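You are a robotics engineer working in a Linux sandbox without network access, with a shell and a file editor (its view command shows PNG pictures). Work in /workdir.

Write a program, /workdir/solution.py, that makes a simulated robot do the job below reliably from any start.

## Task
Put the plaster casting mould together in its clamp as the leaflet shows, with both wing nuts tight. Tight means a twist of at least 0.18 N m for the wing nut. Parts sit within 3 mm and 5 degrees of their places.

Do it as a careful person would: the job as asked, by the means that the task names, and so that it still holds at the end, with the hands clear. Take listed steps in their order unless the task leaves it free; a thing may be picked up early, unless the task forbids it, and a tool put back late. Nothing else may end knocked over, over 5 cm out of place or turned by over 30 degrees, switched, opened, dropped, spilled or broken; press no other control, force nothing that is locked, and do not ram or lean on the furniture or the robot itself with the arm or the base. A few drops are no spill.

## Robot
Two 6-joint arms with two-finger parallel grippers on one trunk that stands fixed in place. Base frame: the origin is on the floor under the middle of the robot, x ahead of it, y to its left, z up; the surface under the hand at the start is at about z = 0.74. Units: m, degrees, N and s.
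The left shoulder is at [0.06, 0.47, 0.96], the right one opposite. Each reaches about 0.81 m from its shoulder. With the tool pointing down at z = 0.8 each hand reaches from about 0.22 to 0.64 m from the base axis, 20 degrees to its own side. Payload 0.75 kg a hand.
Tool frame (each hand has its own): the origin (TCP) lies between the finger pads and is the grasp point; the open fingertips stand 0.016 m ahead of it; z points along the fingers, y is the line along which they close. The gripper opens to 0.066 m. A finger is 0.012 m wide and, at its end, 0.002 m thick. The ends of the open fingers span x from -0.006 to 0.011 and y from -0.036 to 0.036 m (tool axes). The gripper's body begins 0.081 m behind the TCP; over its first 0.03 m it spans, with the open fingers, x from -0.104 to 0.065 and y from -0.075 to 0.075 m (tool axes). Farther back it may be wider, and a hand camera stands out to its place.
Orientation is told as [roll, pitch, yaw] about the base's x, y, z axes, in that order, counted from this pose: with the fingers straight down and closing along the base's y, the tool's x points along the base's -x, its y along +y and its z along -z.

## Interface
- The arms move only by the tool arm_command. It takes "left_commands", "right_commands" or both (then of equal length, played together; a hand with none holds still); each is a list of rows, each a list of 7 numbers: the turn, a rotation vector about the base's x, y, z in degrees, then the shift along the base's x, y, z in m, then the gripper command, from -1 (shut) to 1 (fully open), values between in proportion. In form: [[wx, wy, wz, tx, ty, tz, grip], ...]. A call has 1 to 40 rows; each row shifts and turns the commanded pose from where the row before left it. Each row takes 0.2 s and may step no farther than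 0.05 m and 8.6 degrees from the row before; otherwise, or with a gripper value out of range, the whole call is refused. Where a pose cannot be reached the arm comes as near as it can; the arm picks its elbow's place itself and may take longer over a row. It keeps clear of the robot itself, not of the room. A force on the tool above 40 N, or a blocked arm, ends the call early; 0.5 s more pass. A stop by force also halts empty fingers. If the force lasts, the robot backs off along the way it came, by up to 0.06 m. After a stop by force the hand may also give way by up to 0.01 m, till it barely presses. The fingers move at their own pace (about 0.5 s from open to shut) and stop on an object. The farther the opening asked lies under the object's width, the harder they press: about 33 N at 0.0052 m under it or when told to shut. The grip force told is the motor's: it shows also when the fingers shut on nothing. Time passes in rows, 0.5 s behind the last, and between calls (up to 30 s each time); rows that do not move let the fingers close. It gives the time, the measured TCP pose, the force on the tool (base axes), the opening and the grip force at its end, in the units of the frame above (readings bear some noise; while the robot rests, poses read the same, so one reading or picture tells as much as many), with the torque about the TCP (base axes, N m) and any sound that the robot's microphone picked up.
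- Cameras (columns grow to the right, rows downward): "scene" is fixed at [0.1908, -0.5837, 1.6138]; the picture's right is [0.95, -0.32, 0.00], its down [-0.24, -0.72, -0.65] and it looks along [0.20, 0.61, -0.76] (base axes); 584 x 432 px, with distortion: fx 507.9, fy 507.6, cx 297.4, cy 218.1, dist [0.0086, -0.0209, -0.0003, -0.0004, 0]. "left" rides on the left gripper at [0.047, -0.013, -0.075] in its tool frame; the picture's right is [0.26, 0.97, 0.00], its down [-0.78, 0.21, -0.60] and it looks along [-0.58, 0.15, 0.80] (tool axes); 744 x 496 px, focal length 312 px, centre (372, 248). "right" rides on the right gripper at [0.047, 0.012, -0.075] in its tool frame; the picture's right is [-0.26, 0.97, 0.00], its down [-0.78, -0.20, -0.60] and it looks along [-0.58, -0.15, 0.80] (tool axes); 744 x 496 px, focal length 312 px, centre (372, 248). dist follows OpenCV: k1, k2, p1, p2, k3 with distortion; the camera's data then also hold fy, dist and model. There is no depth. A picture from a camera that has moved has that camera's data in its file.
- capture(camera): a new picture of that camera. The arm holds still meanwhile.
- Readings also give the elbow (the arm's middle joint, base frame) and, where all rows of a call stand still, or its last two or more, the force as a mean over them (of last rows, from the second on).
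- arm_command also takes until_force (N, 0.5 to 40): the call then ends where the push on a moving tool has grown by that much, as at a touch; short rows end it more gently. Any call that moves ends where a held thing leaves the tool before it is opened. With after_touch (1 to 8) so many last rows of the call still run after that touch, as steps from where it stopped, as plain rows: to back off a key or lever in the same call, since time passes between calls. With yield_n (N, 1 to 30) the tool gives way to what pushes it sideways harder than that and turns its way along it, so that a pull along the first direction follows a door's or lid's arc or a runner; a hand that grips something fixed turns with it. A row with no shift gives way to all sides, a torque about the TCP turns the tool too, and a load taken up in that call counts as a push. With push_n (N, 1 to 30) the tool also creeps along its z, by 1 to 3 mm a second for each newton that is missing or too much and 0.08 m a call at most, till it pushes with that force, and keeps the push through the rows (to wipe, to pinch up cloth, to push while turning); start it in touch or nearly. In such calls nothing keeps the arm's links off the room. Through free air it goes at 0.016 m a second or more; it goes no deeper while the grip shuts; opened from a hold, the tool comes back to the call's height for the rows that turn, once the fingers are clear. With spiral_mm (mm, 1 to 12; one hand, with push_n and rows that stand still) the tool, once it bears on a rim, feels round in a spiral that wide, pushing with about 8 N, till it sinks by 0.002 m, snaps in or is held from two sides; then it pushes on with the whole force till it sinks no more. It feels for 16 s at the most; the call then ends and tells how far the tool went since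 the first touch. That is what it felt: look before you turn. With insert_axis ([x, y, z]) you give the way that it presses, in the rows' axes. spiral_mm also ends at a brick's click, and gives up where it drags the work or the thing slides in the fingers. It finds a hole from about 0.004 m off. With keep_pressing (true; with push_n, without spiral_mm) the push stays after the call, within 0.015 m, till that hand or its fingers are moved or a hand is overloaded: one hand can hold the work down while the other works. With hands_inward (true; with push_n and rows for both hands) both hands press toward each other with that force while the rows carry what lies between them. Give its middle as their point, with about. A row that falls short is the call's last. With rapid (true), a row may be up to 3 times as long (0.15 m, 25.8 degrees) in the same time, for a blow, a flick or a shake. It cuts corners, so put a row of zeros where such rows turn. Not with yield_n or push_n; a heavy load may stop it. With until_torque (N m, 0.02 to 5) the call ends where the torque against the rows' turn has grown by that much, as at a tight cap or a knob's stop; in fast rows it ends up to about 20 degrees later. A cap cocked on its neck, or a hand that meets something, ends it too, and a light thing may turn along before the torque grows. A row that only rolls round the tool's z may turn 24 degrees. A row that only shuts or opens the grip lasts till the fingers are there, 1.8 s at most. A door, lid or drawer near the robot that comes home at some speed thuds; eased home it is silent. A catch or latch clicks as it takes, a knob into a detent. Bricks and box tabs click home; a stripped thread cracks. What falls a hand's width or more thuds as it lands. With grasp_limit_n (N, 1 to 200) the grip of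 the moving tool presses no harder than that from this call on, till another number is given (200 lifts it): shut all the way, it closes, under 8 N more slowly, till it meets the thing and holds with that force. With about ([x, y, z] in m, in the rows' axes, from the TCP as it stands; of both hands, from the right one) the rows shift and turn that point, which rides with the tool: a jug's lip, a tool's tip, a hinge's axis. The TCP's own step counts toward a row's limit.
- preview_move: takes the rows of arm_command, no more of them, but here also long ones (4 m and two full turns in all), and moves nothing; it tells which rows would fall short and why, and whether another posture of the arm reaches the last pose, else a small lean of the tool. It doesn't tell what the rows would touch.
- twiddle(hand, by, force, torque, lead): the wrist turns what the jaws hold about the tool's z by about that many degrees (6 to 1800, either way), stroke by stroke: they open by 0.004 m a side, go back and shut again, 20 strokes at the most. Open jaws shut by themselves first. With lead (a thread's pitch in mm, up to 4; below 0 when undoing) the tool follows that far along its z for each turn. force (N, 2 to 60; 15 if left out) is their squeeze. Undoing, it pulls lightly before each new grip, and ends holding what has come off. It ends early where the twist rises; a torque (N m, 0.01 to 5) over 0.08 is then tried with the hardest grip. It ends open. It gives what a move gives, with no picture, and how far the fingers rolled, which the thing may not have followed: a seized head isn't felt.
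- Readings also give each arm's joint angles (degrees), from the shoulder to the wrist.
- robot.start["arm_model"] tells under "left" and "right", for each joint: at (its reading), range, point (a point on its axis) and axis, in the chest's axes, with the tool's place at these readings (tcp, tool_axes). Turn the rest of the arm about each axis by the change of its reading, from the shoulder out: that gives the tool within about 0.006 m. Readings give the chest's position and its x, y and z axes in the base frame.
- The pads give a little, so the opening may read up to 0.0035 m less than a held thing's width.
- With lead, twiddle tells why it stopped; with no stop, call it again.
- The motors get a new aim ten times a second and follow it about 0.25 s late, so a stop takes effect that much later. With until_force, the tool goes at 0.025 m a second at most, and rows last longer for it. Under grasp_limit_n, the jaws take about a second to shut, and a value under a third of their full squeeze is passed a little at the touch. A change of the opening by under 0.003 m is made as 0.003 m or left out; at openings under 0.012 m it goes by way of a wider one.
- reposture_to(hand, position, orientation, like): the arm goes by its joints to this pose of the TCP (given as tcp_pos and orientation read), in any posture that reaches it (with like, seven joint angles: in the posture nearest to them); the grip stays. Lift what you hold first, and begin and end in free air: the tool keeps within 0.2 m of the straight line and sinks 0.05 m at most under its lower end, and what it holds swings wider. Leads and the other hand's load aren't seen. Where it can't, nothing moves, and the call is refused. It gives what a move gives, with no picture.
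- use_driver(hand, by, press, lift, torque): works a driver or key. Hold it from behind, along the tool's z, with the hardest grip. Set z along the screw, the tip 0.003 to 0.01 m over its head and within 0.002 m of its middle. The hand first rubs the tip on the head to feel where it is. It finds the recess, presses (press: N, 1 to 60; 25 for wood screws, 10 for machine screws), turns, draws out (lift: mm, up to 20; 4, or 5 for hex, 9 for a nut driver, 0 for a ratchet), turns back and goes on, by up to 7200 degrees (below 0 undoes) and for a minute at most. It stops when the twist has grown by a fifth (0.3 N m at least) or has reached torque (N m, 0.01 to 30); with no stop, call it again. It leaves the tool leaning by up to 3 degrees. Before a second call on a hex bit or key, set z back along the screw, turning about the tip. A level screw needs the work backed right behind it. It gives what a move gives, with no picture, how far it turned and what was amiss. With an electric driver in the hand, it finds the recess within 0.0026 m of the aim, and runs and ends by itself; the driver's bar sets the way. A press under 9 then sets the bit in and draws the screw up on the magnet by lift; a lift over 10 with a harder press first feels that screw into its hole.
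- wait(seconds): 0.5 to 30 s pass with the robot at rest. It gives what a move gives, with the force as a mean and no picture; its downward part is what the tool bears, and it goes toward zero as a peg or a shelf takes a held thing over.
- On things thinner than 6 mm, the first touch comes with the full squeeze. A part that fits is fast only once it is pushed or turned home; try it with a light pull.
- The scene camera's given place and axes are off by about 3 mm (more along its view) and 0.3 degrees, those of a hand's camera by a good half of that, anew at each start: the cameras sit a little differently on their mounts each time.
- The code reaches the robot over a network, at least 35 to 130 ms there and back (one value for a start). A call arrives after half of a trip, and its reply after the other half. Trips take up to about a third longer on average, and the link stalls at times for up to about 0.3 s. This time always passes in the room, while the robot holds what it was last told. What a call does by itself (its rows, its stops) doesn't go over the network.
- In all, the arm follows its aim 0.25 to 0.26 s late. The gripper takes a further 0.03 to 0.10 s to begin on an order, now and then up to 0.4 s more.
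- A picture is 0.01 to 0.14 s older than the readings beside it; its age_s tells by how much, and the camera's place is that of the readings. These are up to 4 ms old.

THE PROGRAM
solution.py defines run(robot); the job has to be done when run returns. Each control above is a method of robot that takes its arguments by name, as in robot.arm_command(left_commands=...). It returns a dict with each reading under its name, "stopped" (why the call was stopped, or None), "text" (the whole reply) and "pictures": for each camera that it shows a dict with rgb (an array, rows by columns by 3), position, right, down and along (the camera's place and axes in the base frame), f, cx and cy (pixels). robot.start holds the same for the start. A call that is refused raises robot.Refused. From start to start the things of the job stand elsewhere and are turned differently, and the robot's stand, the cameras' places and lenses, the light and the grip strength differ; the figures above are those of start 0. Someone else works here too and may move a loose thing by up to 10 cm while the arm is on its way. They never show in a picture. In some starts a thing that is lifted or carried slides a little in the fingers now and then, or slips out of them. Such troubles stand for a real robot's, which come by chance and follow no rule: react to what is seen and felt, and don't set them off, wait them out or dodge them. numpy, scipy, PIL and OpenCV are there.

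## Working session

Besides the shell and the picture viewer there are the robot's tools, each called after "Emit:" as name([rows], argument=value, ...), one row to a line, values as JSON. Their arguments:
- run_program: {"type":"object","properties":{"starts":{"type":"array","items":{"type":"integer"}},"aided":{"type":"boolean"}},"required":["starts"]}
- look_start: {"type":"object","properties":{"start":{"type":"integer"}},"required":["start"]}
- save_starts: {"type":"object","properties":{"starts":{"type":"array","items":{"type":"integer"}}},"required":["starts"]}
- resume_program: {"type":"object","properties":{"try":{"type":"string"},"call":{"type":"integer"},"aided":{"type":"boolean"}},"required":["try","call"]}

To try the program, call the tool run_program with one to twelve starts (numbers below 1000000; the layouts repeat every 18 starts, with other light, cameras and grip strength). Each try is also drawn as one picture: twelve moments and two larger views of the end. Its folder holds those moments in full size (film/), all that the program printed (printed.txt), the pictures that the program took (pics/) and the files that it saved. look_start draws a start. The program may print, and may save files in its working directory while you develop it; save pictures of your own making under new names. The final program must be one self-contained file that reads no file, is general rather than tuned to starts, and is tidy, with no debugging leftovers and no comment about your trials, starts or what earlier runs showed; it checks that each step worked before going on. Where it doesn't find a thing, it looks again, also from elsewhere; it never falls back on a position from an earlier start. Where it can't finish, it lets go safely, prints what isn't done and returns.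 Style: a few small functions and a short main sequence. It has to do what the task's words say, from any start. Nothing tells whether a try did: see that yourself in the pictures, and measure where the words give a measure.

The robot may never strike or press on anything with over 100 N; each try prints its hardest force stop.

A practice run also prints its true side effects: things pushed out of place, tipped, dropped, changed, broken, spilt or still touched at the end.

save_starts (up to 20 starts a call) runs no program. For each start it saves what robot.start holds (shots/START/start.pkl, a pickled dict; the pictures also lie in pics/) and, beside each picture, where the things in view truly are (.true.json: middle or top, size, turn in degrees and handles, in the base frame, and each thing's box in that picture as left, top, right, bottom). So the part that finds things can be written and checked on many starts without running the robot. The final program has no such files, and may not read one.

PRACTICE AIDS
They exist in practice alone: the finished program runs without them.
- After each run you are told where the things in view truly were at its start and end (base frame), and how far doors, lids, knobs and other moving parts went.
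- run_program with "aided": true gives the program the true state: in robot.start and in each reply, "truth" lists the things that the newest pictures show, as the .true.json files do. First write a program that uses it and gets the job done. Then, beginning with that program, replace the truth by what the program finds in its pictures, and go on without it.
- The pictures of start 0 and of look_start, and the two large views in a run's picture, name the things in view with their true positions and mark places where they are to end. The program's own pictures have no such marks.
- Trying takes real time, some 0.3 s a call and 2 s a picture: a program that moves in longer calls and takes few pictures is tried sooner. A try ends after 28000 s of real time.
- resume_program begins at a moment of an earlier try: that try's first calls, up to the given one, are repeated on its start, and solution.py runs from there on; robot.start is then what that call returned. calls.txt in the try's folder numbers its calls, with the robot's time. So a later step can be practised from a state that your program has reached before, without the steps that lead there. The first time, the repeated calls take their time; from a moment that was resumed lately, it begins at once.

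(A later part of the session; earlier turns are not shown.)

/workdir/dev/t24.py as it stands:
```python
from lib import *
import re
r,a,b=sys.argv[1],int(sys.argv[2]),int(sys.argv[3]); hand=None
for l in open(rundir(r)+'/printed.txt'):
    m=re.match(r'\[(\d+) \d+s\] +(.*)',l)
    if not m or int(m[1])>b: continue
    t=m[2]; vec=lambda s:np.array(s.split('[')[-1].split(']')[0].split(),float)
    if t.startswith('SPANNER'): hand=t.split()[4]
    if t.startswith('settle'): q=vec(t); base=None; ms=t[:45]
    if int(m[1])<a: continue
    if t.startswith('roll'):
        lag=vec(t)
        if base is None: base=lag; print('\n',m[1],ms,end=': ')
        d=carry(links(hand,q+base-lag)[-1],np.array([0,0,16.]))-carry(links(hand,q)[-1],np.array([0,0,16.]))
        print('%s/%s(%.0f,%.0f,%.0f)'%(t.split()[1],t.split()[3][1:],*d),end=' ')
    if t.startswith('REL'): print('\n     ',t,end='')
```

```bash
cd /workdir; grep -h "CURVE\|GRIP" runs/063*/printed.txt | cut -c1-200 | head -120
```

```text
[650 1294s] GRIP w 38.5 T 0.01 [('cla', -1, 124, 90.0, 0), ('win', -85, 141, -76.0, 0), ('win', 85, 141, 26.0, 0)]
[652 1295s] CURVE cmd -150 roll -150.6 T 0.086 w 38.5 F [4.2, -2.8, 4.4] [('cla', -1, 124, 90.0, 0), ('win', -85, 141, -76.0, 0), ('win', 85, 141, 18.0, 0)]
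[654 1296s] CURVE cmd -142 roll -142.9 T 0.129 w 38.5 F [3.5, -4.0, 4.6] [('cla', -1, 124, 90.0, 0), ('win', -85, 141, -76.0, 0), ('win', 85, 141, 10.0, 0)]
[656 1296s] CURVE cmd -134 roll -134.9 T 0.139 w 38.5 F [3.3, -4.0, 3.4] [('cla', -1, 124, 90.0, 0), ('win', -85, 141, -76.0, 0), ('win', 85, 141, 2.0, 0)]
[658 1297s] CURVE cmd -126 roll -126.9 T 0.139 w 38.5 F [3.3, -3.3, 3.1] [('cla', -1, 124, 90.0, 0), ('win', -85, 141, -76.0, 0), ('win', 85, 141, -6.0, 0)]
[660 1298s] CURVE cmd -118 roll -118.8 T 0.130 w 38.5 F [4.8, -3.0, 2.7] [('cla', -1, 124, 90.0, 0), ('win', -85, 141, -76.0, 0), ('win', 85, 141, -14.0, 0)]
[662 1299s] CURVE cmd -110 roll -110.7 T 0.122 w 38.5 F [3.6, -4.8, 3.7] [('cla', -1, 124, 90.0, 0), ('win', -85, 141, -76.0, 0), ('win', 85, 141, -22.0, 0)]
[664 1300s] CURVE cmd -102 roll -102.9 T 0.112 w 38.5 F [-0.9, 1.1, 1.8] [('cla', -1, 124, 90.0, 0), ('win', -85, 141, -76.0, 0), ('win', 85, 141, -30.0, 0)]
[666 1301s] CURVE cmd -94 roll -95.0 T 0.087 w 38.5 F [-1.9, 0.8, 1.1] [('cla', -1, 124, 90.0, 0), ('win', -85, 141, -76.0, 0), ('win', 85, 141, -37.0, 0)]
[668 1302s] CURVE cmd -86 roll -87.0 T 0.157 w 38.5 F [-1.6, 0.8, 1.4] [('cla', -1, 124, 90.0, 0), ('win', -85, 141, -76.0, 0), ('win', 85, 141, -45.0, 0)]
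[670 1302s] CURVE cmd -78 roll -78.8 T 0.116 w 38.5 F [4.5, -3.0, 4.6] [('cla', -1, 124, 90.0, 0), ('win', -85, 141, -76.0, 0), ('win', 85, 140, -53.0, 0)]
[672 1303s] CURVE cmd -70 roll -71.0 T 0.125 w 38.5 F [3.1, -3.2, 4.4] [('cla', -1, 124, 90.0, 0), ('win', -85, 141, -76.0, 0), ('win', 85, 140, -61.0, 0)]
[674 1304s] CURVE cmd -62 roll -62.7 T 0.088 w 38.5 F [2.3, -2.8, 4.4] [('cla', -1, 124, 90.0, 0), ('win', -85, 141, -76.0, 0), ('win', 85, 140, -69.0, 0)]
[676 1305s] CURVE cmd -54 roll -54.6 T 0.106 w 38.5 F [2.2, -3.4, 3.7] [('cla', -1, 124, 90.0, 0), ('win', -85, 141, -76.0, 0), ('win', 85, 140, -78.0, 0)]
[678 1306s] CURVE cmd -46 roll -46.7 T 0.072 w 38.5 F [0.0, -0.4, 1.7] [('cla', -1, 124, 90.0, 0), ('win', -85, 141, -76.0, 0), ('win', 85, 140, -86.0, 0)]
[680 1306s] CURVE cmd -38 roll -38.9 T 0.109 w 38.5 F [3.7, -2.5, 3.5] [('cla', -1, 124, 90.0, 0), ('win', -85, 141, -76.0, 0), ('win', 85, 140, -93.0, 0)]
[682 1307s] CURVE cmd -30 roll -30.8 T 0.117 w 38.5 F [2.6, -3.8, 2.9] [('cla', -1, 124, 90.0, 0), ('win', -85, 141, -76.0, 0), ('win', 85, 140, -101.0, 0)]
[684 1308s] CURVE cmd -22 roll -22.8 T 0.077 w 38.5 F [2.8, -3.4, 3.4] [('cla', -1, 124, 90.0, 0), ('win', -85, 141, -76.0, 0), ('win', 85, 140, -109.0, 0)]
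[686 1309s] CURVE cmd -14 roll -14.8 T 0.118 w 38.5 F [0.4, 0.5, 3.0] [('cla', -1, 124, 90.0, 0), ('win', -85, 141, -76.0, 0), ('win', 85, 140, -117.0, 0)]
[688 1310s] CURVE cmd -6 roll -6.6 T 0.090 w 38.5 F [-2.4, 1.6, 2.0] [('cla', -1, 124, 90.0, 0), ('win', -85, 141, -76.0, 0), ('win', 85, 140, -125.0, 0)]
[690 1311s] CURVE cmd 2 roll 1.3 T 0.118 w 38.5 F [-3.2, 1.3, 2.2] [('cla', -1, 124, 90.0, 0), ('win', -85, 141, -76.0, 0), ('win', 85, 140, -133.0, 0)]
[692 1311s] CURVE cmd 10 roll 9.3 T 0.139 w 38.5 F [1.5, -1.9, 2.5] [('cla', -1, 124, 90.0, 0), ('win', -85, 141, -76.0, 0), ('win', 85, 140, -141.0, 0)]
[694 1312s] CURVE cmd 18 roll 17.4 T 0.089 w 38.5 F [2.2, -2.6, 4.3] [('cla', -1, 124, 90.0, 0), ('win', -85, 141, -76.0, 0), ('win', 85, 140, -149.0, 0)]
[696 1313s] CURVE cmd 26 roll 25.5 T 0.109 w 38.5 F [-2.2, 0.5, 1.1] [('cla', -1, 124, 90.0, 0), ('win', -85, 141, -76.0, 0), ('win', 85, 140, -157.0, 0)]
[698 1314s] CURVE cmd 34 roll 33.2 T 0.140 w 38.5 F [3.3, -3.4, 4.4] [('cla', -1, 124, 90.0, 0), ('win', -85, 141, -76.0, 0), ('win', 85, 140, -165.0, 0)]
[711 1329s] GRIP w 38.5 T -0.04 [('cla', -1, 124, 90.0, 0), ('win', -85, 141, -76.0, 0), ('win', 85, 140, -165.0, 0)]
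[713 1330s] CURVE cmd -140 roll -140.3 T 0.105 w 38.5 F [4.6, -3.3, 0.8] [('cla', -1, 124, 90.0, 0), ('win', -85, 141, -76.0, 0), ('win', 85, 140, -172.0, 0)]
[715 1331s] CURVE cmd -132 roll -132.4 T 0.116 w 38.5 F [3.9, -2.7, -0.4] [('cla', -1, 124, 90.0, 0), ('win', -85, 141, -76.0, 0), ('win', 85, 140, -180.0, 0)]
[717 1332s] CURVE cmd -124 roll -124.0 T 0.141 w 38.5 F [4.0, -3.5, -0.1] [('cla', -1, 124, 90.0, 0), ('win', -85, 141, -76.0, 0), ('win', 85, 140, 172.0, 0)]
[719 1333s] CURVE cmd -116 roll -116.3 T 0.138 w 38.5 F [2.9, -2.8, -0.1] [('cla', -1, 124, 90.0, 0), ('win', -85, 141, -76.0, 0), ('win', 85, 140, 164.0, 0)]
[721 1334s] CURVE cmd -108 roll -108.3 T 0.113 w 38.5 F [3.5, -3.4, -0.3] [('cla', -1, 124, 90.0, 0), ('win', -85, 141, -76.0, 0), ('win', 85, 140, 156.0, 0)]
[723 1334s] CURVE cmd -100 roll -100.3 T 0.174 w 38.5 F [2.8, -2.2, -1.4] [('cla', -1, 124, 90.0, 0), ('win', -85, 141, -76.0, 0), ('win', 85, 140, 148.0, 0)]
[725 1335s] CURVE cmd -92 roll -92.2 T 0.181 w 38.5 F [8.7, -6.7, 0.3] [('cla', -1, 124, 90.0, 0), ('win', -85, 141, -76.0, 0), ('win', 85, 140, 140.0, 0)]
[727 1336s] CURVE cmd -84 roll -84.2 T 0.192 w 38.5 F [8.3, -6.9, 0.4] [('cla', -1, 124, 90.0, 0), ('win', -85, 141, -76.0, 0), ('win', 85, 140, 132.0, 0)]
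[729 1337s] CURVE cmd -76 roll -76.3 T 0.185 w 38.5 F [5.3, -4.5, -0.1] [('cla', -1, 124, 90.0, 0), ('win', -85, 141, -76.0, 0), ('win', 85, 140, 124.0, 0)]
[731 1338s] CURVE cmd -68 roll -68.6 T 0.206 w 38.5 F [2.1, -1.4, -2.0] [('cla', -1, 124, 90.0, 0), ('win', -85, 141, -76.0, 0), ('win', 85, 140, 117.0, 0)]
[733 1339s] CURVE cmd -60 roll -60.6 T 0.233 w 38.5 F [-1.2, 1.5, -1.2] [('cla', -1, 124, 90.0, 0), ('win', -85, 141, -76.0, 0), ('win', 85, 140, 109.0, 0)]
[735 1340s] CURVE cmd -52 roll -52.5 T 0.231 w 38.5 F [3.5, -3.8, -2.6] [('cla', -1, 124, 90.0, 0), ('win', -85, 141, -76.0, 0), ('win', 85, 140, 101.0, 0)]
[737 1340s] CURVE cmd -44 roll -44.7 T 0.280 w 38.3 F [4.0, -3.9, -0.9] [('cla', -1, 124, 90.0, 0), ('win', -85, 141, -76.0, 0), ('win', 85, 140, 93.0, 0)]
[739 1341s] CURVE cmd -36 roll -36.8 T 0.354 w 38.5 F [4.3, -2.6, -1.0] [('cla', -1, 124, 90.0, 1), ('win', -85, 141, -76.0, 0), ('win', 85, 140, 85.0, 0)]
[741 1342s] CURVE cmd -28 roll -28.6 T 0.351 w 38.5 F [3.6, -3.0, -2.2] [('cla', -1, 124, 90.0, 1), ('win', -85, 141, -76.0, 0), ('win', 85, 140, 78.0, 0)]
[743 1343s] CURVE cmd -20 roll -20.7 T 0.351 w 38.5 F [3.3, -4.3, -0.6] [('cla', -1, 124, 90.0, 1), ('win', -85, 141, -76.0, 0), ('win', 85, 140, 71.0, 0)]
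[745 1344s] CURVE cmd -12 roll -12.7 T 0.433 w 38.5 F [4.7, -4.6, -0.6] [('cla', -1, 124, 90.0, 1), ('win', -85, 141, -76.0, 0), ('win', 85, 140, 63.0, 0)]
[762 1367s] GRIP w 38.5 T 0.03 [('cla', -1, 124, 90.0, 1), ('win', -85, 141, -76.0, 0), ('win', 85, 140, 63.0, 0)]
[764 1368s] CURVE cmd -144 roll -144.7 T 0.181 w 38.5 F [-3.8, -3.7, 0.6] [('cla', -1, 124, 90.0, 1), ('win', -85, 141, -79.0, 0), ('win', 85, 140, 63.0, 0)]
[766 1369s] CURVE cmd -136 roll -136.6 T 0.167 w 38.5 F [-0.3, 1.0, -0.6] [('cla', -1, 124, 90.0, 1), ('win', -85, 141, -87.0, 0), ('win', 85, 140, 63.0, 0)]
[768 1370s] CURVE cmd -128 roll -128.7 T 0.224 w 38.5 F [-5.0, -2.7, -0.4] [('cla', -1, 124, 90.0, 1), ('win', -85, 141, -95.0, 0), ('win', 85, 140, 63.0, 0)]
[770 1371s] CURVE cmd -120 roll -120.8 T 0.208 w 38.5 F [-4.1, -3.1, -0.7] [('cla', 0, 124, 90.0, 0), ('win', -85, 141, -102.0, 0), ('win', 85, 140, 63.0, 0)]
[772 1371s] CURVE cmd -112 roll -112.8 T 0.237 w 38.5 F [-3.6, -2.6, 0.1] [('cla', 0, 124, 90.0, 0), ('win', -85, 141, -110.0, 0), ('win', 85, 140, 63.0, 0)]
[774 1372s] CURVE cmd -104 roll -104.5 T 0.219 w 38.3 F [2.5, 3.8, -0.3] [('cla', 0, 124, 90.0, 0), ('win', -85, 141, -118.0, 0), ('win', 85, 140, 63.0, 0)]
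[776 1373s] CURVE cmd -96 roll -96.6 T 0.183 w 38.3 F [3.1, 3.5, -0.3] [('cla', 0, 124, 90.0, 0), ('win', -85, 141, -126.0, 0), ('win', 85, 140, 63.0, 0)]
[778 1374s] CURVE cmd -88 roll -88.6 T 0.234 w 38.3 F [1.0, 1.8, 0.6] [('cla', 0, 124, 90.0, 0), ('win', -85, 141, -134.0, 0), ('win', 85, 140, 63.0, 0)]
[780 1375s] CURVE cmd -80 roll -80.6 T 0.233 w 38.3 F [0.9, 0.6, -0.2] [('cla', 0, 124, 90.0, 0), ('win', -85, 141, -142.0, 0), ('win', 85, 140, 63.0, 0)]
[782 1376s] CURVE cmd -72 roll -72.7 T 0.224 w 38.3 F [3.4, 4.0, -0.4] [('cla', 0, 124, 90.0, 0), ('win', -85, 141, -150.0, 0), ('win', 85, 140, 63.0, 0)]
[784 1376s] CURVE cmd -64 roll -64.8 T 0.290 w 38.3 F [5.3, 5.1, 0.0] [('cla', 0, 124, 90.0, 0), ('win', -85, 141, -158.0, 0), ('win', 85, 140, 63.0, 0)]
[786 1377s] CURVE cmd -56 roll -56.4 T 0.249 w 38.5 F [7.4, 8.8, 3.7] [('cla', 0, 124, 90.0, 0), ('win', -85, 141, -166.0, 0), ('win', 85, 140, 63.0, 0)]
[788 1378s] CURVE cmd -48 roll -48.7 T 0.301 w 38.5 F [0.8, 1.2, -0.3] [('cla', 0, 124, 90.0, 0), ('win', -85, 141, -174.0, 0), ('win', 85, 140, 63.0, 0)]
[790 1379s] CURVE cmd -40 roll -41.1 T 0.321 w 38.3 F [-0.6, -0.6, 0.1] [('cla', 0, 124, 90.0, 0), ('win', -85, 141, 179.0, 0), ('win', 85, 140, 63.0, 0)]
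[792 1380s] CURVE cmd -32 roll -32.9 T 0.302 w 38.3 F [1.3, 1.9, -0.5] [('cla', 0, 124, 90.0, 0), ('win', -85, 141, 171.0, 0), ('win', 85, 140, 63.0, 0)]
[794 1380s] CURVE cmd -24 roll -24.9 T 0.288 w 38.5 F [-4.5, -3.7, 0.3] [('cla', 0, 124, 90.0, 0), ('win', -85, 141, 163.0, 0), ('win', 85, 140, 63.0, 0)]
[796 1381s] CURVE cmd -16 roll -16.9 T 0.286 w 38.5 F [-3.9, -3.3, -0.2] [('cla', 0, 124, 90.0, 0), ('win', -85, 141, 155.0, 0), ('win', 85, 140, 63.0, 0)]
[798 1382s] CURVE cmd -8 roll -9.0 T 0.286 w 38.5 F [-3.6, -2.8, 0.6] [('cla', 0, 124, 90.0, 0), ('win', -85, 141, 148.0, 0), ('win', 85, 140, 63.0, 0)]
[800 1383s] CURVE cmd 0 roll -0.9 T 0.306 w 38.5 F [-2.6, -3.3, -0.6] [('cla', 0, 124, 90.0, 0), ('win', -85, 141, 140.0, 0), ('win', 85, 140, 63.0, 0)]
[802 1384s] CURVE cmd 8 roll 7.1 T 0.354 w 38.5 F [-4.8, -3.7, 0.0] [('cla', 0, 124, 90.0, 0), ('win', -85, 141, 132.0, 0), ('win', 85, 140, 63.0, 0)]
[804 1385s] CURVE cmd 16 roll 14.9 T 0.320 w 38.5 F [1.8, 2.3, 0.4] [('cla', 0, 124, 90.0, 0), ('win', -85, 141, 124.0, 0), ('win', 85, 140, 63.0, 0)]
[806 1386s] CURVE cmd 24 roll 23.0 T 0.355 w 38.3 F [4.7, 4.1, 0.4] [('cla', 0, 124, 90.0, 0), ('win', -85, 141, 118.0, 0), ('win', 85, 140, 63.0, 0)]
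[808 1386s] CURVE cmd 32 roll 31.1 T 0.332 w 38.3 F [-3.8, -3.0, 0.1] [('cla', 0, 124, 90.0, 0), ('win', -85, 141, 113.0, 0), ('win', 85, 140, 63.0, 0)]
[810 1387s] CURVE cmd 40 roll 39.2 T 0.267 w 37.6 F [-0.6, -0.1, 0.1] [('cla', 0, 124, 90.0, 0), ('win', -85, 141, 112.0, 0), ('win', 85, 140, 63.0, 0)]
[823 1403s] GRIP w 38.5 T 0.09 [('cla', 0, 124, 90.0, 0), ('win', -85, 141, 112.0, 0), ('win', 85, 140, 63.0, 0)]
[825 1404s] CURVE cmd -152 roll -153.0 T 0.351 w 38.5 F [5.2, 4.2, 0.4] [('cla', 0, 124, 90.0, 0), ('win', -85, 141, 110.0, 0), ('win', 85, 140, 63.0, 0)]
[827 1404s] CURVE cmd -144 roll -145.1 T 0.359 w 38.5 F [2.9, 1.5, 0.2] [('cla', 0, 124, 90.0, 0), ('win', -85, 141, 103.0, 0), ('win', 85, 140, 63.0, 0)]
[829 1405s] CURVE cmd -136 roll -137.1 T 0.385 w 38.3 F [6.5, 4.4, -0.9] [('cla', 0, 124, 90.0, 0), ('win', -85, 141, 96.0, 0), ('win', 85, 140, 63.0, 0)]
[831 1406s] CURVE cmd -128 roll -129.1 T 0.405 w 38.3 F [8.3, 6.3, 0.2] [('cla', 0, 124, 90.0, 0), ('win', -85, 141, 90.0, 0), ('win', 85, 140, 63.0, 0)]
[845 1429s] GRIP w 38.5 T -0.05 [('cla', 0, 124, 90.0, 0), ('win', -85, 141, 90.0, 0), ('win', 85, 140, 63.0, 0)]
[847 1430s] CURVE cmd -7 roll -8.1 T 0.273 w 38.0 F [3.1, -2.9, -0.6] [('cla', 0, 124, 90.0, 0), ('win', -85, 141, 90.0, 0), ('win', 85, 140, 63.0, 0)]
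[849 1431s] CURVE cmd 1 roll 0.8 T -0.070 w 26.3 F [-0.3, -0.2, 2.7] [('cla', 0, 124, 90.0, 0), ('win', -85, 141, 90.0, 0), ('win', 85, 140, 63.0, 0)]
[860 1442s] GRIP w 38.5 T -0.14 [('cla', 0, 124, 90.0, 0), ('win', -85, 141, 90.0, 0), ('win', 85, 140, 64.0, 0)]
[862 1443s] CURVE cmd -8 roll -8.8 T 0.412 w 38.5 F [8.2, -8.2, -0.1] [('cla', 0, 124, 90.0, 0), ('win', -85, 141, 90.0, 0), ('win', 85, 140, 63.0, 0)]
[864 1443s] CURVE cmd 0 roll -0.3 T 0.158 w 36.5 F [8.6, -7.4, -0.2] [('cla', 0, 124, 90.0, 0), ('win', -85, 141, 90.0, 0), ('win', 85, 140, 63.0, 0)]
[866 1444s] CURVE cmd 8 roll 7.5 T 0.205 w 25.2 F [3.0, -1.1, 1.0] [('cla', 0, 124, 90.0, 0), ('win', -85, 141, 90.0, 0), ('win', 85, 140, 64.0, 0)]
[876 1456s] GRIP w 38.5 T -0.06 [('cla', 0, 124, 90.0, 0), ('win', -85, 141, 90.0, 0), ('win', 85, 140, 64.0, 0)]
[878 1457s] CURVE cmd -8 roll -9.7 T 0.433 w 38.5 F [-0.4, 0.5, 2.6] [('cla', 0, 124, 90.0, 0), ('win', -85, 141, 90.0, 0), ('win', 85, 140, 64.0, 0)]
[880 1458s] CURVE cmd -0 roll -0.5 T -0.150 w 36.7 F [3.5, -1.8, 7.0] [('cla', 0, 124, 90.0, 0), ('win', -85, 141, 90.0, 0), ('win', 85, 140, 64.0, 0)]
[882 1459s] CURVE cmd 8 roll 7.4 T 0.060 w 26.3 F [-0.9, 4.1, 3.7] [('cla', 0, 124, 90.0, 0), ('win', -85, 141, 90.0, 0), ('win', 85, 140, 64.0, 0)]
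[892 1471s] GRIP w 38.5 T -0.10 [('cla', 0, 124, 90.0, 0), ('win', -85, 141, 90.0, 0), ('win', 85, 140, 64.0, 0)]
[894 1472s] CURVE cmd -9 roll -10.0 T 0.424 w 38.0 F [1.8, -3.1, 4.8] [('cla', 0, 124, 90.0, 0), ('win', -85, 141, 90.0, 0), ('win', 85, 140, 64.0, 0)]
[896 1473s] CURVE cmd -1 roll -0.9 T -0.067 w 26.5 F [-0.4, -0.3, 1.0] [('cla', 0, 124, 90.0, 0), ('win', -85, 141, 90.0, 0), ('win', 85, 140, 64.0, 0)]
[916 1499s] GRIP w 38.5 T -0.06 [('cla', 0, 124, 90.0, 0), ('win', -85, 141, 90.0, 0), ('win', 85, 140, 64.0, 0)]
[918 1500s] CURVE cmd -129 roll -130.1 T 0.387 w 38.5 F [0.8, 1.5, 1.2] [('cla', 0, 124, 90.0, 0), ('win', -85, 141, 87.0, 0), ('win', 85, 140, 64.0, 0)]
[920 1501s] CURVE cmd -121 roll -122.3 T 0.391 w 38.5 F [-6.8, -7.0, -0.3] [('cla', 0, 124, 90.0, 0), ('win', -85, 141, 80.0, 0), ('win', 85, 140, 64.0, 0)]
[922 1502s] CURVE cmd -113 roll -114.4 T 0.417 w 38.5 F [1.7, 2.0, 3.3] [('cla', 0, 124, 90.0, 0), ('win', -85, 141, 72.0, 0), ('win', 85, 140, 64.0, 0)]
[924 1502s] CURVE cmd -105 roll -106.5 T 0.430 w 38.3 F [3.4, 4.4, 4.8] [('cla', 0, 124, 90.0, 0), ('win', -85, 141, 65.0, 0), ('win', 85, 140, 64.0, 0)]
[926 1503s] CURVE cmd -97 roll -98.6 T 0.467 w 38.3 F [-3.2, -1.6, 0.6] [('cla', 0, 124, 90.0, 0), ('win', -85, 140, 58.0, 0), ('win', 85, 140, 64.0, 0)]
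[928 1504s] CURVE cmd -89 roll -90.7 T 0.421 w 38.3 F [-2.0, -1.0, 0.5] [('cla', 0, 124, 90.0, 0), ('win', -85, 140, 53.0, 0), ('win', 85, 140, 64.0, 0)]
[930 1505s] CURVE cmd -81 roll -82.2 T 0.272 w 37.6 F [-6.0, -4.2, -0.2] [('cla', 0, 124, 90.0, 0), ('win', -85, 140, 53.0, 0), ('win', 85, 140, 65.0, 0)]
[932 1506s] CURVE cmd -73 roll -73.5 T -0.153 w 34.0 F [-0.3, 1.4, 0.7] [('cla', 0, 124, 90.0, 0), ('win', -85, 141, 70.0, 0), ('win', 85, 140, 65.0, 0)]
[934 1507s] CURVE cmd -65 roll -67.0 T -0.424 w 8.5 F [4.1, 4.8, 3.0] [('cla', 0, 124, 90.0, 0), ('win', -85, 141, 88.0, 0), ('win', 85, 140, 65.0, 0)]
[950 1532s] GRIP w 38.5 T 0.08 [('cla', -1, 124, 90.0, 0), ('win', -85, 141, 90.0, 0), ('win', 85, 140, 65.0, 0)]
[952 1533s] CURVE cmd -129 roll -130.4 T 0.346 w 38.5 F [3.4, 3.3, 5.1] [('cla', -1, 124, 90.0, 0), ('win', -85, 141, 87.0, 0), ('win', 85, 140, 65.0, 0)]
[954 1534s] CURVE cmd -121 roll -122.1 T 0.272 w 38.5 F [-1.8, -3.2, 2.1] [('cla', -1, 124, 90.0, 0), ('win', -85, 141, 80.0, 0), ('win', 85, 140, 65.0, 0)]
[956 1535s] CURVE cmd -113 roll -114.7 T 0.405 w 38.5 F [-6.6, -5.9, 1.0] [('cla', -1, 124, 90.0, 0), ('win', -85, 141, 73.0, 0), ('win', 85, 140, 65.0, 0)]
[958 1536s] CURVE cmd -105 roll -106.5 T 0.445 w 38.3 F [2.1, 1.4, 4.2] [('cla', 0, 124, 90.0, 0), ('win', -85, 141, 65.0, 0), ('win', 85, 140, 65.0, 0)]
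[960 1536s] CURVE cmd -97 roll -98.6 T 0.477 w 38.3 F [0.4, 0.6, 2.3] [('cla', 0, 124, 90.0, 0), ('win', -85, 140, 57.0, 0), ('win', 85, 140, 65.0, 0)]
[962 1537s] CURVE cmd -89 roll -90.5 T 0.522 w 38.3 F [-6.9, -6.5, 1.1] [('cla', 0, 124, 90.0, 0), ('win', -85, 140, 50.0, 0), ('win', 85, 140, 65.0, 0)]
[964 1538s] CURVE cmd -81 roll -82.3 T 0.309 w 38.2 F [7.1, 6.8, 7.3] [('cla', 0, 124, 90.0, 0), ('win', -85, 140, 48.0, 0), ('win', 85, 140, 65.0, 0)]
[966 1539s] CURVE cmd -73 roll -74.0 T 0.212 w 37.4 F [-4.5, -2.7, -0.6] [('cla', 0, 124, 90.0, 0), ('win', -85, 140, 48.0, 0), ('win', 85, 140, 65.0, 0)]
[968 1541s] CURVE cmd -65 roll -65.0 T -0.080 w 23.9 F [2.4, 3.0, 4.5] [('cla', -1, 124, 90.0, 0), ('win', -85, 140, 58.0, 0), ('win', 85, 140, 65.0, 0)]
[981 1563s] GRIP w 38.3 T 0.01 [('cla', -1, 124, 90.0, 0), ('win', -85, 140, 58.0, 0), ('win', 85, 140, 65.0, 0)]
[983 1564s] CURVE cmd -98 roll -99.1 T 0.443 w 38.3 F [6.5, 5.4, 0.4] [('cla', -1, 124, 90.0, 0), ('win', -85, 140, 57.0, 0), ('win', 85, 140, 65.0, 0)]
[985 1565s] CURVE cmd -90 roll -91.0 T 0.384 w 38.3 F [8.2, 8.2, 0.3] [('cla', -1, 124, 90.0, 0), ('win', -85, 140, 52.0, 0), ('win', 85, 140, 65.0, 0)]
[987 1566s] CURVE cmd -82 roll -82.9 T 0.283 w 38.2 F [3.9, 4.0, 0.1] [('cla', -1, 124, 90.0, 0), ('win', -85, 140, 51.0, 0), ('win', 85, 140, 65.0, 0)]
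[989 1568s] CURVE cmd -74 roll -73.9 T 0.014 w 21.1 F [6.3, 6.3, -7.5] [('cla', -1, 124, 90.0, 0), ('win', -85, 141, 60.0, 0), ('win', 85, 140, 65.0, 0)]
[1002 1591s] GRIP w 38.3 T 0.05 [('cla', -1, 124, 90.0, 0), ('win', -85, 141, 60.0, 0), ('win', 85, 140, 65.0, 0)]
[1004 1592s] CURVE cmd -100 roll -100.8 T 0.457 w 38.3 F [2.4, 1.6, -2.5] [('cla', -1, 124, 90.0, 0), ('win', -85, 140, 58.0, 0), ('win', 85, 140, 65.0, 0)]
[1006 1592s] CURVE cmd -92 roll -92.4 T 0.377 w 38.3 F [-1.8, -2.5, -2.3] [('cla', -1, 124, 90.0, 0), ('win', -85, 140, 53.0, 0), ('win', 85, 140, 65.0, 0)]
[1008 1593s] CURVE cmd -84 roll -84.3 T 0.290 w 38.2 F [0.8, 0.5, 0.8] [('cla', -1, 124, 90.0, 0), ('win', -85, 140, 52.0, 0), ('win', 85, 140, 65.0, 0)]
[1010 1595s] CURVE cmd -76 roll -75.5 T -0.103 w 25.0 F [3.9, 4.2, 1.3] [('cla', -1, 124, 90.0, 0), ('win', -85, 141, 61.0, 0), ('win', 85, 140, 65.0, 0)]
```

```bash
cd /workdir/dev; python ev.py 62 | grep -o "| [0-9]* [lr]-nut.*" | cut -c1-700; python ev.py 61 | grep -o "| [0-9]* [lr]-nut.*" | cut -c1-700;  grep -h SPANNER ../runs/05[3-6]*/printed.txt ../runs/06[12]*/printed.txt | awk '{print $9}' | sort -n | uniq -c
```

```text
| 519 l-nut l t4 g7.70: 7.1 6.7 6.0 5.5 5.0 4.6 4.1 3.6 3.2 2.5 2.0 1.3 | 610 r-nut l t13 g8.08: 7.3 6.4 5.8 5.2 4.6 4.0 3.5 3.3 2.9 2.3 1.7 1.2 | 695 r-nut l t13 g1.46: 0.8 -0.5 | 743 l-nut l t4 g0.92: 0.5 -0.8 -0.5 [817 STOP : force on tool passed its limit at 40 N ] -0.4 -0.2 | 835 r-nut l t13 g0.06: 0.0 0.0 0.1 0.3 | 890 l-nut l t4 g-0.20: -0.1 -0.1 -0.0 0.0 0.0 
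| 446 l-nut l t4 g8.02: 7.3 6.7 6.2 5.6 4.9 4.4 4.0 3.6 2.9 2.0 1.3 | 537 r-nut r t4 g7.71: 7.2 6.7 6.0 5.4 4.7 4.1 3.5 3.0 2.4 1.5 | 605 r-nut r t4 g1.51: 0.3 -0.2 -0.0 | 684 l-nut l t4 g1.26: 0.5 | 710 r-nut r t4 g-0.18: 0.1 | 727 l-nut l t4 g0.44: 0.1 
| 421 l-nut l t19 g7.89: 7.4 6.8 6.1 5.3 4.8 4.3 3.8 3.3 2.7 1.9 1.3 | 506 r-nut r t4 g7.41: 7.3 6.6 6.0 5.3 4.7 4.1 3.6 3.2 2.6 1.9 1.0 | 583 r-nut r t4 g1.28: 1.1 0.0 -0.6 -0.5 -0.3 | 688 l-nut l t16 g1.31: 0.9 0.7 0.4 0.3 | 766 r-nut r t4 g-0.33: [776 STOP : torque grew by amount asked] -0.3 | 784 l-nut l t16 g0.27: 0.3 [811 STOP : torque grew by amount asked] 0.3 
| 438 l-nut l t4 g7.99: 7.3 6.7 6.0 5.3 4.5 4.0 3.5 3.0 2.5 1.8 0.9 | 517 r-nut l t13 g7.61: 7.2 6.5 5.9 5.3 4.6 3.8 3.3 2.8 2.2 1.7 1.5 | 600 r-nut l t13 g1.60: 0.8 0.8 | 632 l-nut l t4 g1.42: 1.0 1.0 0.2 0.1 -0.6 -0.5 | 749 r-nut l t13 g0.97: 0.9 0.8 0.4 0.5 [836 STOP : force on tool passed its limit at 51 N ] 0.1 | 841 l-nut l t4 g-0.28: -0.0 
| 503 l-nut l t4 g7.93: 7.2 6.7 6.1 5.5 4.9 4.5 4.0 3.5 2.8 2.1 1.4 | 582 r-nut l t4 g7.56: 7.0 6.4 5.7 5.1 4.6 4.3 3.9 3.4 2.7 1.8 1.3 | 660 r-nut l t4 g1.47: -0.1 -0.7 | 723 l-nut l t4 g0.95: 0.1 | 754 r-nut l t4 g-0.42: -0.0 | 769 l-nut l t4 g0.13: 0.1 
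| 467 l-nut l t4 g8.00: 7.4 6.8 6.3 5.7 5.2 4.7 4.2 3.8 3.2 2.0 1.0 | 554 r-nut r t19 g8.13: 7.5 6.9 6.2 5.4 4.7 4.1 3.5 2.5 1.9 1.6 | 628 r-nut r t19 g1.74: 1.3 1.2 0.7 0.4 0.0 -0.0 -0.4 | 760 l-nut l t4 g1.09: [786 STOP : torque grew by amount asked] 0.1 | 794 r-nut r t19 g-0.05: -0.3 -0.2 | 833 l-nut l t4 g0.03: [843 STOP : torque grew by amount asked] 0.0 
| 440 l-nut l t4 g7.78: 7.1 6.8 6.1 5.5 5.0 4.5 4.0 3.5 2.9 2.0 0.9 | 520 r-nut l t4 g7.71: 7.4 6.8 6.3 5.6 5.2 4.8 4.3 3.8 3.2 2.5 1.3 | 600 r-nut l t4 g0.99: -0.0 -0.7 | 659 l-nut l t4 g0.88: 0.0 | 691 r-nut l t4 g-0.61: -0.6 -0.5 -0.5 | 737 l-nut l t4 g0.12: 0.1 0.2 
| 437 l-nut l t4 g8.06: 7.4 6.8 6.1 5.5 4.8 4.3 3.8 3.3 2.7 2.1 1.6 | 517 r-nut r t19 g7.87: 7.3 6.7 6.2 5.6 4.8 4.7 4.3 3.8 3.4 2.9 2.2 1.7 0.7 | 612 r-nut r t16 g0.63: 0.2 -0.0 | 656 l-nut l t4 g1.26: 0.9 0.1 | 698 r-nut r t16 g-0.01: -0.0 -0.4 -0.5 -0.6 | 763 l-nut l t4 g0.61: 0.5 
| 483 l-nut l t4 g7.86: 7.4 6.9 6.4 5.8 5.3 4.8 4.5 4.0 3.4 2.1 1.3 | 568 r-nut r t4 g7.95: 7.3 6.6 6.0 5.4 4.7 4.1 3.6 3.1 2.4 1.1 | 641 r-nut r t4 g1.24: 0.4 -0.3 -0.2 | 726 l-nut l t4 g1.06: 0.9 | 742 r-nut r t4 g-0.28: -0.9 -0.6 | 773 l-nut l t4 g0.32: 0.5 
| 446 l-nut l t13 g8.04: 7.2 6.5 5.9 5.2 4.5 3.8 3.3 2.8 2.2 1.5 | 522 r-nut r t31 g7.72: 6.9 6.2 5.6 5.4 4.7 4.1 3.7 3.4 2.6 2.0 2.1 1.7 1.3 | 631 r-nut r t28 g1.46: 0.8 0.7 | 689 l-nut l t13 g1.61: 1.0 -0.1 -0.2 | 768 r-nut r t28 g0.35: 0.0 -0.0 | 844 l-nut l t13 g-0.38: -0.3 
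| 412 l-nut l t4 g7.96: 7.5 6.9 6.3 5.6 4.9 4.3 3.8 3.3 2.8 2.1 1.6 | 494 r-nut r t4 g8.01: 7.4 6.7 6.0 5.4 4.5 3.9 3.3 2.8 2.0 1.1 | 562 r-nut r t4 g1.12: 1.1 | 577 l-nut l t4 g0.88: -0.3 -1.0 -0.6 | 654 r-nut r t4 g0.86: 0.8 -0.2 [715 STOP : torque grew by amount asked] -0.2 | 723 l-nut l t4 g-0.85: -0.9 
| 541 l-nut l t13 g7.79: 7.1 6.6 5.9 5.4 4.7 4.1 3.6 3.1 2.6 1.7 1.1 | 629 r-nut r t31 g7.56: [635 astray [37.9 48.9 37.6 1.8 60.2 159.2] [38.1 51.2 38.8 1.8 60.1 1] 6.7 6.2 [649 astray [40.1 48.7 39.8 2.4 58.7 159.2] [40.4 51. 41.1 2.1 58.6 15] 5.7 [658 astray [38.2 48.2 39.8 1.9 59. 159.2] [38.5 50.5 40.9 1.9 59.1 15] 5.1 [666 astray [37.1 48.5 39.8 1.8 58.9 159.2] [37.3 50.8 41.3 2. 58.5 15] 4.7 4.7 [680 astray [38. 48.5 39.6 2. 59.5 159.1] [38.3 51.3 40.2 2.1 59.8 159] 4.3 3.7 3.3 [700 astray [38.4 48.8 40.7 2. 58.4 159.2] [38.6 50.8 42.4 2.2 58.1 15] 3.1 [710 astray [37.4 48.5 41.2 1.9 59.2 159.1] [37.4 50.4 42.9 2. 58.8 15] 3.3 [720 astray [37.9 48.9 40.1 2.2 58.1 159.2] [38. 50.9 41.8
| 464 l-nut l t4 g7.86: 7.3 6.8 6.3 5.7 5.3 4.8 4.4 3.8 3.0 2.1 1.1 | 553 r-nut r t4 g7.84: 7.4 6.7 6.0 5.4 4.6 3.9 3.2 2.7 2.2 1.4 | 623 r-nut r t4 g1.72: 0.5 -0.1 -0.5 | 707 l-nut l t4 g1.07: 0.3 | 732 r-nut r t4 g-0.44: -0.5 -0.5 | 760 l-nut l t4 g-0.03: -0.1 
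| 668 l-nut l t19 g7.69: 7.0 6.5 5.9 5.5 4.8 4.3 3.6 3.1 2.6 2.2 1.8 0.9 | 762 r-nut r t4 g7.69: 7.0 6.2 5.8 5.2 4.6 4.2 3.7 3.3 2.7 1.8 1.2 | 836 r-nut r t4 g1.13: -0.5 -0.4 | 895 l-nut l t19 g0.84: 0.5 0.3 | 939 r-nut r t4 g-0.35: [952 STOP : torque grew by amount asked] -0.7 | 960 l-nut l t19 g0.22: -0.3 [995 STOP : torque grew by amount asked] -0.0 
| 434 l-nut l t4 g8.16: 7.6 7.0 6.4 5.8 5.4 4.9 4.4 3.8 3.2 2.4 1.7 1.1 | 529 r-nut l t4 g7.76: 7.1 6.5 5.9 5.4 4.6 4.2 3.8 3.4 2.8 2.3 1.4 | 611 r-nut l t4 g2.64: 0.9 0.7 | 651 l-nut l t4 g2.52: 1.1 | 675 r-nut l t4 g1.16: 0.4 [712 STOP : torque grew by amount asked] 0.3 | 718 l-nut l t4 g0.49: -0.0 0.0 
| 524 l-nut l t4 g7.89: 7.5 6.8 6.3 5.6 5.0 4.5 4.0 3.6 3.1 2.2 1.7 0.5 | 609 r-nut r t4 g7.59: 6.9 6.4 5.7 5.0 4.3 3.6 3.0 2.5 1.7 1.6 | 674 r-nut r t4 g1.67: 0.7 0.0 -0.4 -0.3 | 772 l-nut l t4 g1.05: 1.3 | 798 r-nut r t4 g-0.30: -0.4 | 820 l-nut l t4 g0.68: [835 STOP : force on tool passed its limit at 40 N ] 0.1 [847 STOP : torque grew by amount asked] 0.1 
| 411 l-nut l t19 g8.31: 7.5 6.8 6.2 5.5 5.0 4.5 4.0 3.5 2.9 2.0 1.4 | 493 r-nut r t4 g7.48: 7.1 6.6 6.0 5.4 4.9 4.3 3.9 3.5 3.0 2.1 1.0 | 567 r-nut r t4 g0.67: 0.3 | 583 l-nut l t19 g0.93: 0.5 0.3 0.0 -0.0 | 667 r-nut r t4 g0.46: -0.0 | 701 l-nut l t19 g-0.11: -0.4 
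    100 4
      1 10
     14 13
      7 16
     17 19
      4 28
      2 31
```

```bash
cd /workdir/dev; python t24.py 62.108 638 900; echo; python t24.py 62.102 600 1200 | tail -40
```

```text
      REL met -30 gap 1.15 yaw 14 [(124, 90.0, 0), (141, -76.0, 0), (141, 26.0, 0)]
 646 settle 1 calls miss [-0.3 -0.1 -3.5] max 1.3 : -32/.09(0,0,0) -22/.09(-0,0,0) -12/.12(-0,-0,-0) -2/.13(-2,0,-0) 8/.05(-1,2,-0) 18/.07(-2,2,-0) 28/.08(-2,3,-0) 38/.11(-2,2,0) 47/.16(-1,1,1) 57/.13(-1,2,0) 68/.11(-1,2,0) 78/.16(-2,3,-0) 88/.12(-1,3,0) 98/.12(-0,3,1) 108/.12(-1,3,0) 118/.11(-1,3,1) 128/.15(-1,3,0) 138/.08(-1,3,0) 148/.12(-1,3,-0) 158/.13(-0,2,-0) 
      REL met -27 gap 0.45 yaw 21 [(124, 90.0, 0), (141, 111.0, 0), (141, 26.0, 0)]
 676 settle 5 calls miss [-0.6 -0.7 -2.2] max 1.2 : -40/.12(0,0,0) -29/.14(-1,-1,-0) -20/.16(-1,-0,0) -9/.07(-2,1,-0) 0/.09(-2,1,0) 11/.05(-2,3,-0) 21/.12(-1,2,-0) 31/.06(-1,3,0) 40/.12(-1,2,0) 50/.13(-1,2,0) 60/.14(-1,2,0) 70/.11(-1,3,1) 80/.12(-1,3,0) 90/.09(-1,3,0) 100/.13(-1,3,-0) 110/.12(-1,2,0) 120/.10(-1,2,-0) 130/.11(-1,2,0) 140/.09(-1,2,-0) 150/.14(-1,2,-0) 160/.15(-2,2,-1) 
      REL met -34 gap -0.33 yaw 18 [(124, 89.0, 0), (140, -72.0, 0), (141, 26.0, 0)]
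 705 settle 3 calls miss [ 0.8 -0.5  1.5] max 1.1 : -36/.15(0,0,0) -26/.20(-0,-2,0) -16/.17(-3,-1,0) -6/.16(-1,2,0) 4/.09(-1,4,0) 14/.13(0,4,0) 24/.19(0,5,1) 34/.20(1,4,0) 44/.23(0,4,0) 54/.19(-1,5,-0) 63/.23(-1,4,0) 73/.21(-1,4,1) 84/.24(-1,5,1) 94/.14(-1,5,1) 103/.33(-2,5,0) 
      REL met -31 gap -0.29 yaw 79 [(124, 90.0, 0), (140, 169.0, 0), (141, 39.0, 0)]
 731 settle 1 calls miss [-0.2  0.1 -2.4] max 0.9 : -52/.16(0,0,0) -42/.15(-1,1,-1) -32/.07(2,1,-0) -22/.11(2,0,-0) -13/.66(3,-0,1) 
      REL met -46 gap 0.99 yaw 107 [(124, 89.0, 0), (140, 170.0, 0), (141, 17.0, 0)]
 748 settle 2 calls miss [0.9 0.2 2.9] max 1.4 q [: -98/.15(0,0,0) -88/.16(-0,2,0) -78/.17(-1,3,0) -69/0.02(-1,1,4) 
      REL met -92 gap -0.96 yaw 64 [(124, 90.0, 0), (140, 154.0, 0), (141, 18.0, 0)]
 760 settle 2 calls miss [-0.3  0.6  2.8] max 1.2 : -82/.11(0,0,0) -72/.16(-0,2,1) -62/.20(-0,4,1) -53/.30(-0,4,1) -43/.27(-0,5,1) -33/.34(0,5,1) -24/.97(0,5,1) 
      REL met -77 gap -0.69 yaw 31 [(124, 90.0, 0), (140, 122.0, 0), (141, 25.0, 0)]
 778 settle 1 calls miss [-0.1  0.3  0.1] max 0.3 : -38/.12(0,0,0) -28/.13(0,0,-1) -18/.03(3,1,0) -9/.33(3,-0,0) 0/.08(3,-0,-0) 
      REL met -32 gap 0.57 yaw 94 [(124, 90.0, 0), (140, 122.0, 0), (141, 4.0, 0)]

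      REL met -81 gap 1.13 yaw 175 [(124, -90.0, 0), (141, -83.0, 0), (141, -95.0, 0)]
 606 settle 1 calls miss [ 0.1 -0.7  2.4] max 1.1 : -20/.15(0,0,0) -10/.10(-1,-0,-0) -0/.10(-0,1,-0) 10/.06(0,1,0) 20/.16(2,1,0) 30/.14(1,1,1) 40/.17(2,-0,0) 50/.11(2,0,1) 60/.15(2,1,1) 70/.13(2,-0,0) 80/.13(2,1,1) 90/.13(2,0,0) 100/.11(2,-1,1) 110/.14(2,-1,0) 120/.20(2,-2,0) 130/.15(1,-2,-0) 140/.18(1,-2,0) 150/.02(1,3,3) 
      REL met -14 gap 0.02 yaw 24 [(124, -91.0, 0), (141, -83.0, 0), (140, 114.0, 0)]
 633 settle 3 calls miss [0.8 0.3 1.1] max 0.9 q [: -49/.08(0,0,0) -39/.07(1,-1,-0) -29/.08(1,-1,-1) -19/.09(2,-1,0) -8/.10(2,-2,1) 1/.09(2,-2,0) 12/.06(2,-0,-0) 21/.11(3,0,-1) 32/.05(3,-0,-0) 41/.10(4,-1,-0) 51/.08(2,-2,0) 61/.11(2,-2,-0) 71/.14(2,-2,0) 81/.15(2,-2,0) 91/.12(2,-2,-0) 101/.13(2,-2,-0) 111/.18(2,-2,-0) 122/.14(1,-2,-0) 132/.15(1,-3,-1) 141/.20(1,-2,-1) 151/.17(1,-2,-0) 161/.19(1,-2,-1) 
      REL met -43 gap -0.63 yaw 14 [(124, -90.0, 0), (141, -83.0, 0), (140, -77.0, 0)]
 661 settle 1 calls miss [ 0.8 -0.2 -1.4] max 1.0 : -38/.09(0,0,0) -29/.10(0,-1,-0) -19/.10(0,-1,-0) -8/.15(1,-0,-0) 2/.15(1,-1,0) 11/.25(1,-1,-0) 22/.20(0,-0,-0) 29/0.08(-2,5,5) 
      REL met -33 gap -0.54 yaw 146 [(124, -90.0, 0), (141, -82.0, 0), (140, -124.0, 0)]
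 678 settle 3 calls miss [ 0.9  0.4 -2.3] max 1.3 : 9/.12(0,0,0) 19/.09(1,-0,1) 30/.09(0,-0,0) 40/.42(0,1,1) 
      REL met 15 gap -0.33 yaw 133 [(124, -90.0, 0), (141, -83.0, 0), (140, -137.0, 0)]
 693 settle 1 calls miss [-0.1  1.1 -0.9] max 1.2 : -110/.06(0,0,0) -99/.12(1,4,1) -89/.23(3,4,1) -80/.35(4,4,1) -70/.31(4,5,2) -59/.28(4,6,4) -50/.50(5,5,4) -40/.47(5,3,5) -29/.14(6,6,8) -19/.11(9,5,8) -9/.12(8,4,9) 1/0.02(4,-1,24) 
      REL met -104 gap 0.98 yaw 134 [(124, -90.0, 0), (141, -136.0, 0), (140, -137.0, 0)]
 714 settle 3 calls miss [ 0.2 -0.8 -0.7] max 0.9 : -58/.17(0,0,0) -48/.15(0,-0,0) -38/.16(-1,-0,-1) -28/.11(-1,-0,-0) -18/.17(0,-0,-1) -8/.24(1,-1,-0) 1/.42(0,-2,-1) 12/.23(-1,-1,-2) 22/.20(-0,-0,-1) 32/.21(-0,1,-1) 42/.31(-0,1,-1) 52/0.01(5,3,6) 
      REL met -52 gap 0.70 yaw 45 [(124, -90.0, 0), (140, 135.0, 0), (140, -135.0, 0)]
 735 settle 3 calls miss [ 1.  -1.1  1.4] max 1.5 : 32/.11(0,0,0) 42/.09(-0,-0,2) 52/.15(0,-0,1) 62/.16(0,-1,1) 72/.19(0,-0,1) 82/.08(2,1,1) 92/.10(1,2,1) 102/.19(-0,2,0) 112/.28(2,3,-0) 122/.27(2,3,-0) 132/.26(4,5,-0) 142/.25(7,6,1) 152/.25(11,5,0) 162/.18(12,4,1) 
      REL met 38 gap 0.41 yaw 150 [(124, -90.0, 0), (140, 60.0, 0), (140, -134.0, 0)]
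 757 settle 3 calls miss [ 0.9 -0.2 -0.9] max 1.0 : -73/.26(0,0,0) -63/.46(2,2,0) -53/.50(2,2,1) 
      REL met -67 gap 0.30 yaw 150 [(124, -90.0, 0), (140, 60.0, 0), (140, -132.0, 0)]
 773 settle 3 calls miss [ 0.3  1.  -0.8] max 1.1 : 17/.05(0,0,0) 27/.08(1,-1,-0) 37/.10(-0,-1,-0) 42/.24(3,-1,9) 
      REL met 22 gap -0.35 yaw 136 [(124, -90.0, 0), (140, 60.0, 0), (140, -134.0, 0)]
 789 settle 1 calls miss [0.4 0.5 0.6] max 0.7 q [: -73/.11(0,0,0) -63/.18(2,-1,1) -53/.44(5,0,3) -43/.25(7,4,4) -33/.45(10,4,4) -23/.16(11,4,8) -13/.14(8,3,9) -3/.15(7,4,10) 7/.04(5,4,10) 17/0.10(3,-0,21) 
      REL met -67 gap 0.34 yaw 150 [(124, -90.0, 0), (140, 60.0, 0), (140, -132.0, 0)]
 808 settle 3 calls miss [ 0.8 -1.  -0.8] max 1.3 : -72/.33(0,0,0) -63/.27(2,-0,0) -53/.45(5,-0,2) -46/.64(6,4,7) 
      REL met -67 gap 0.30 yaw 150 [(124, -90.0, 0), (140, 60.0, 0), (140, -129.0, 0)]
```

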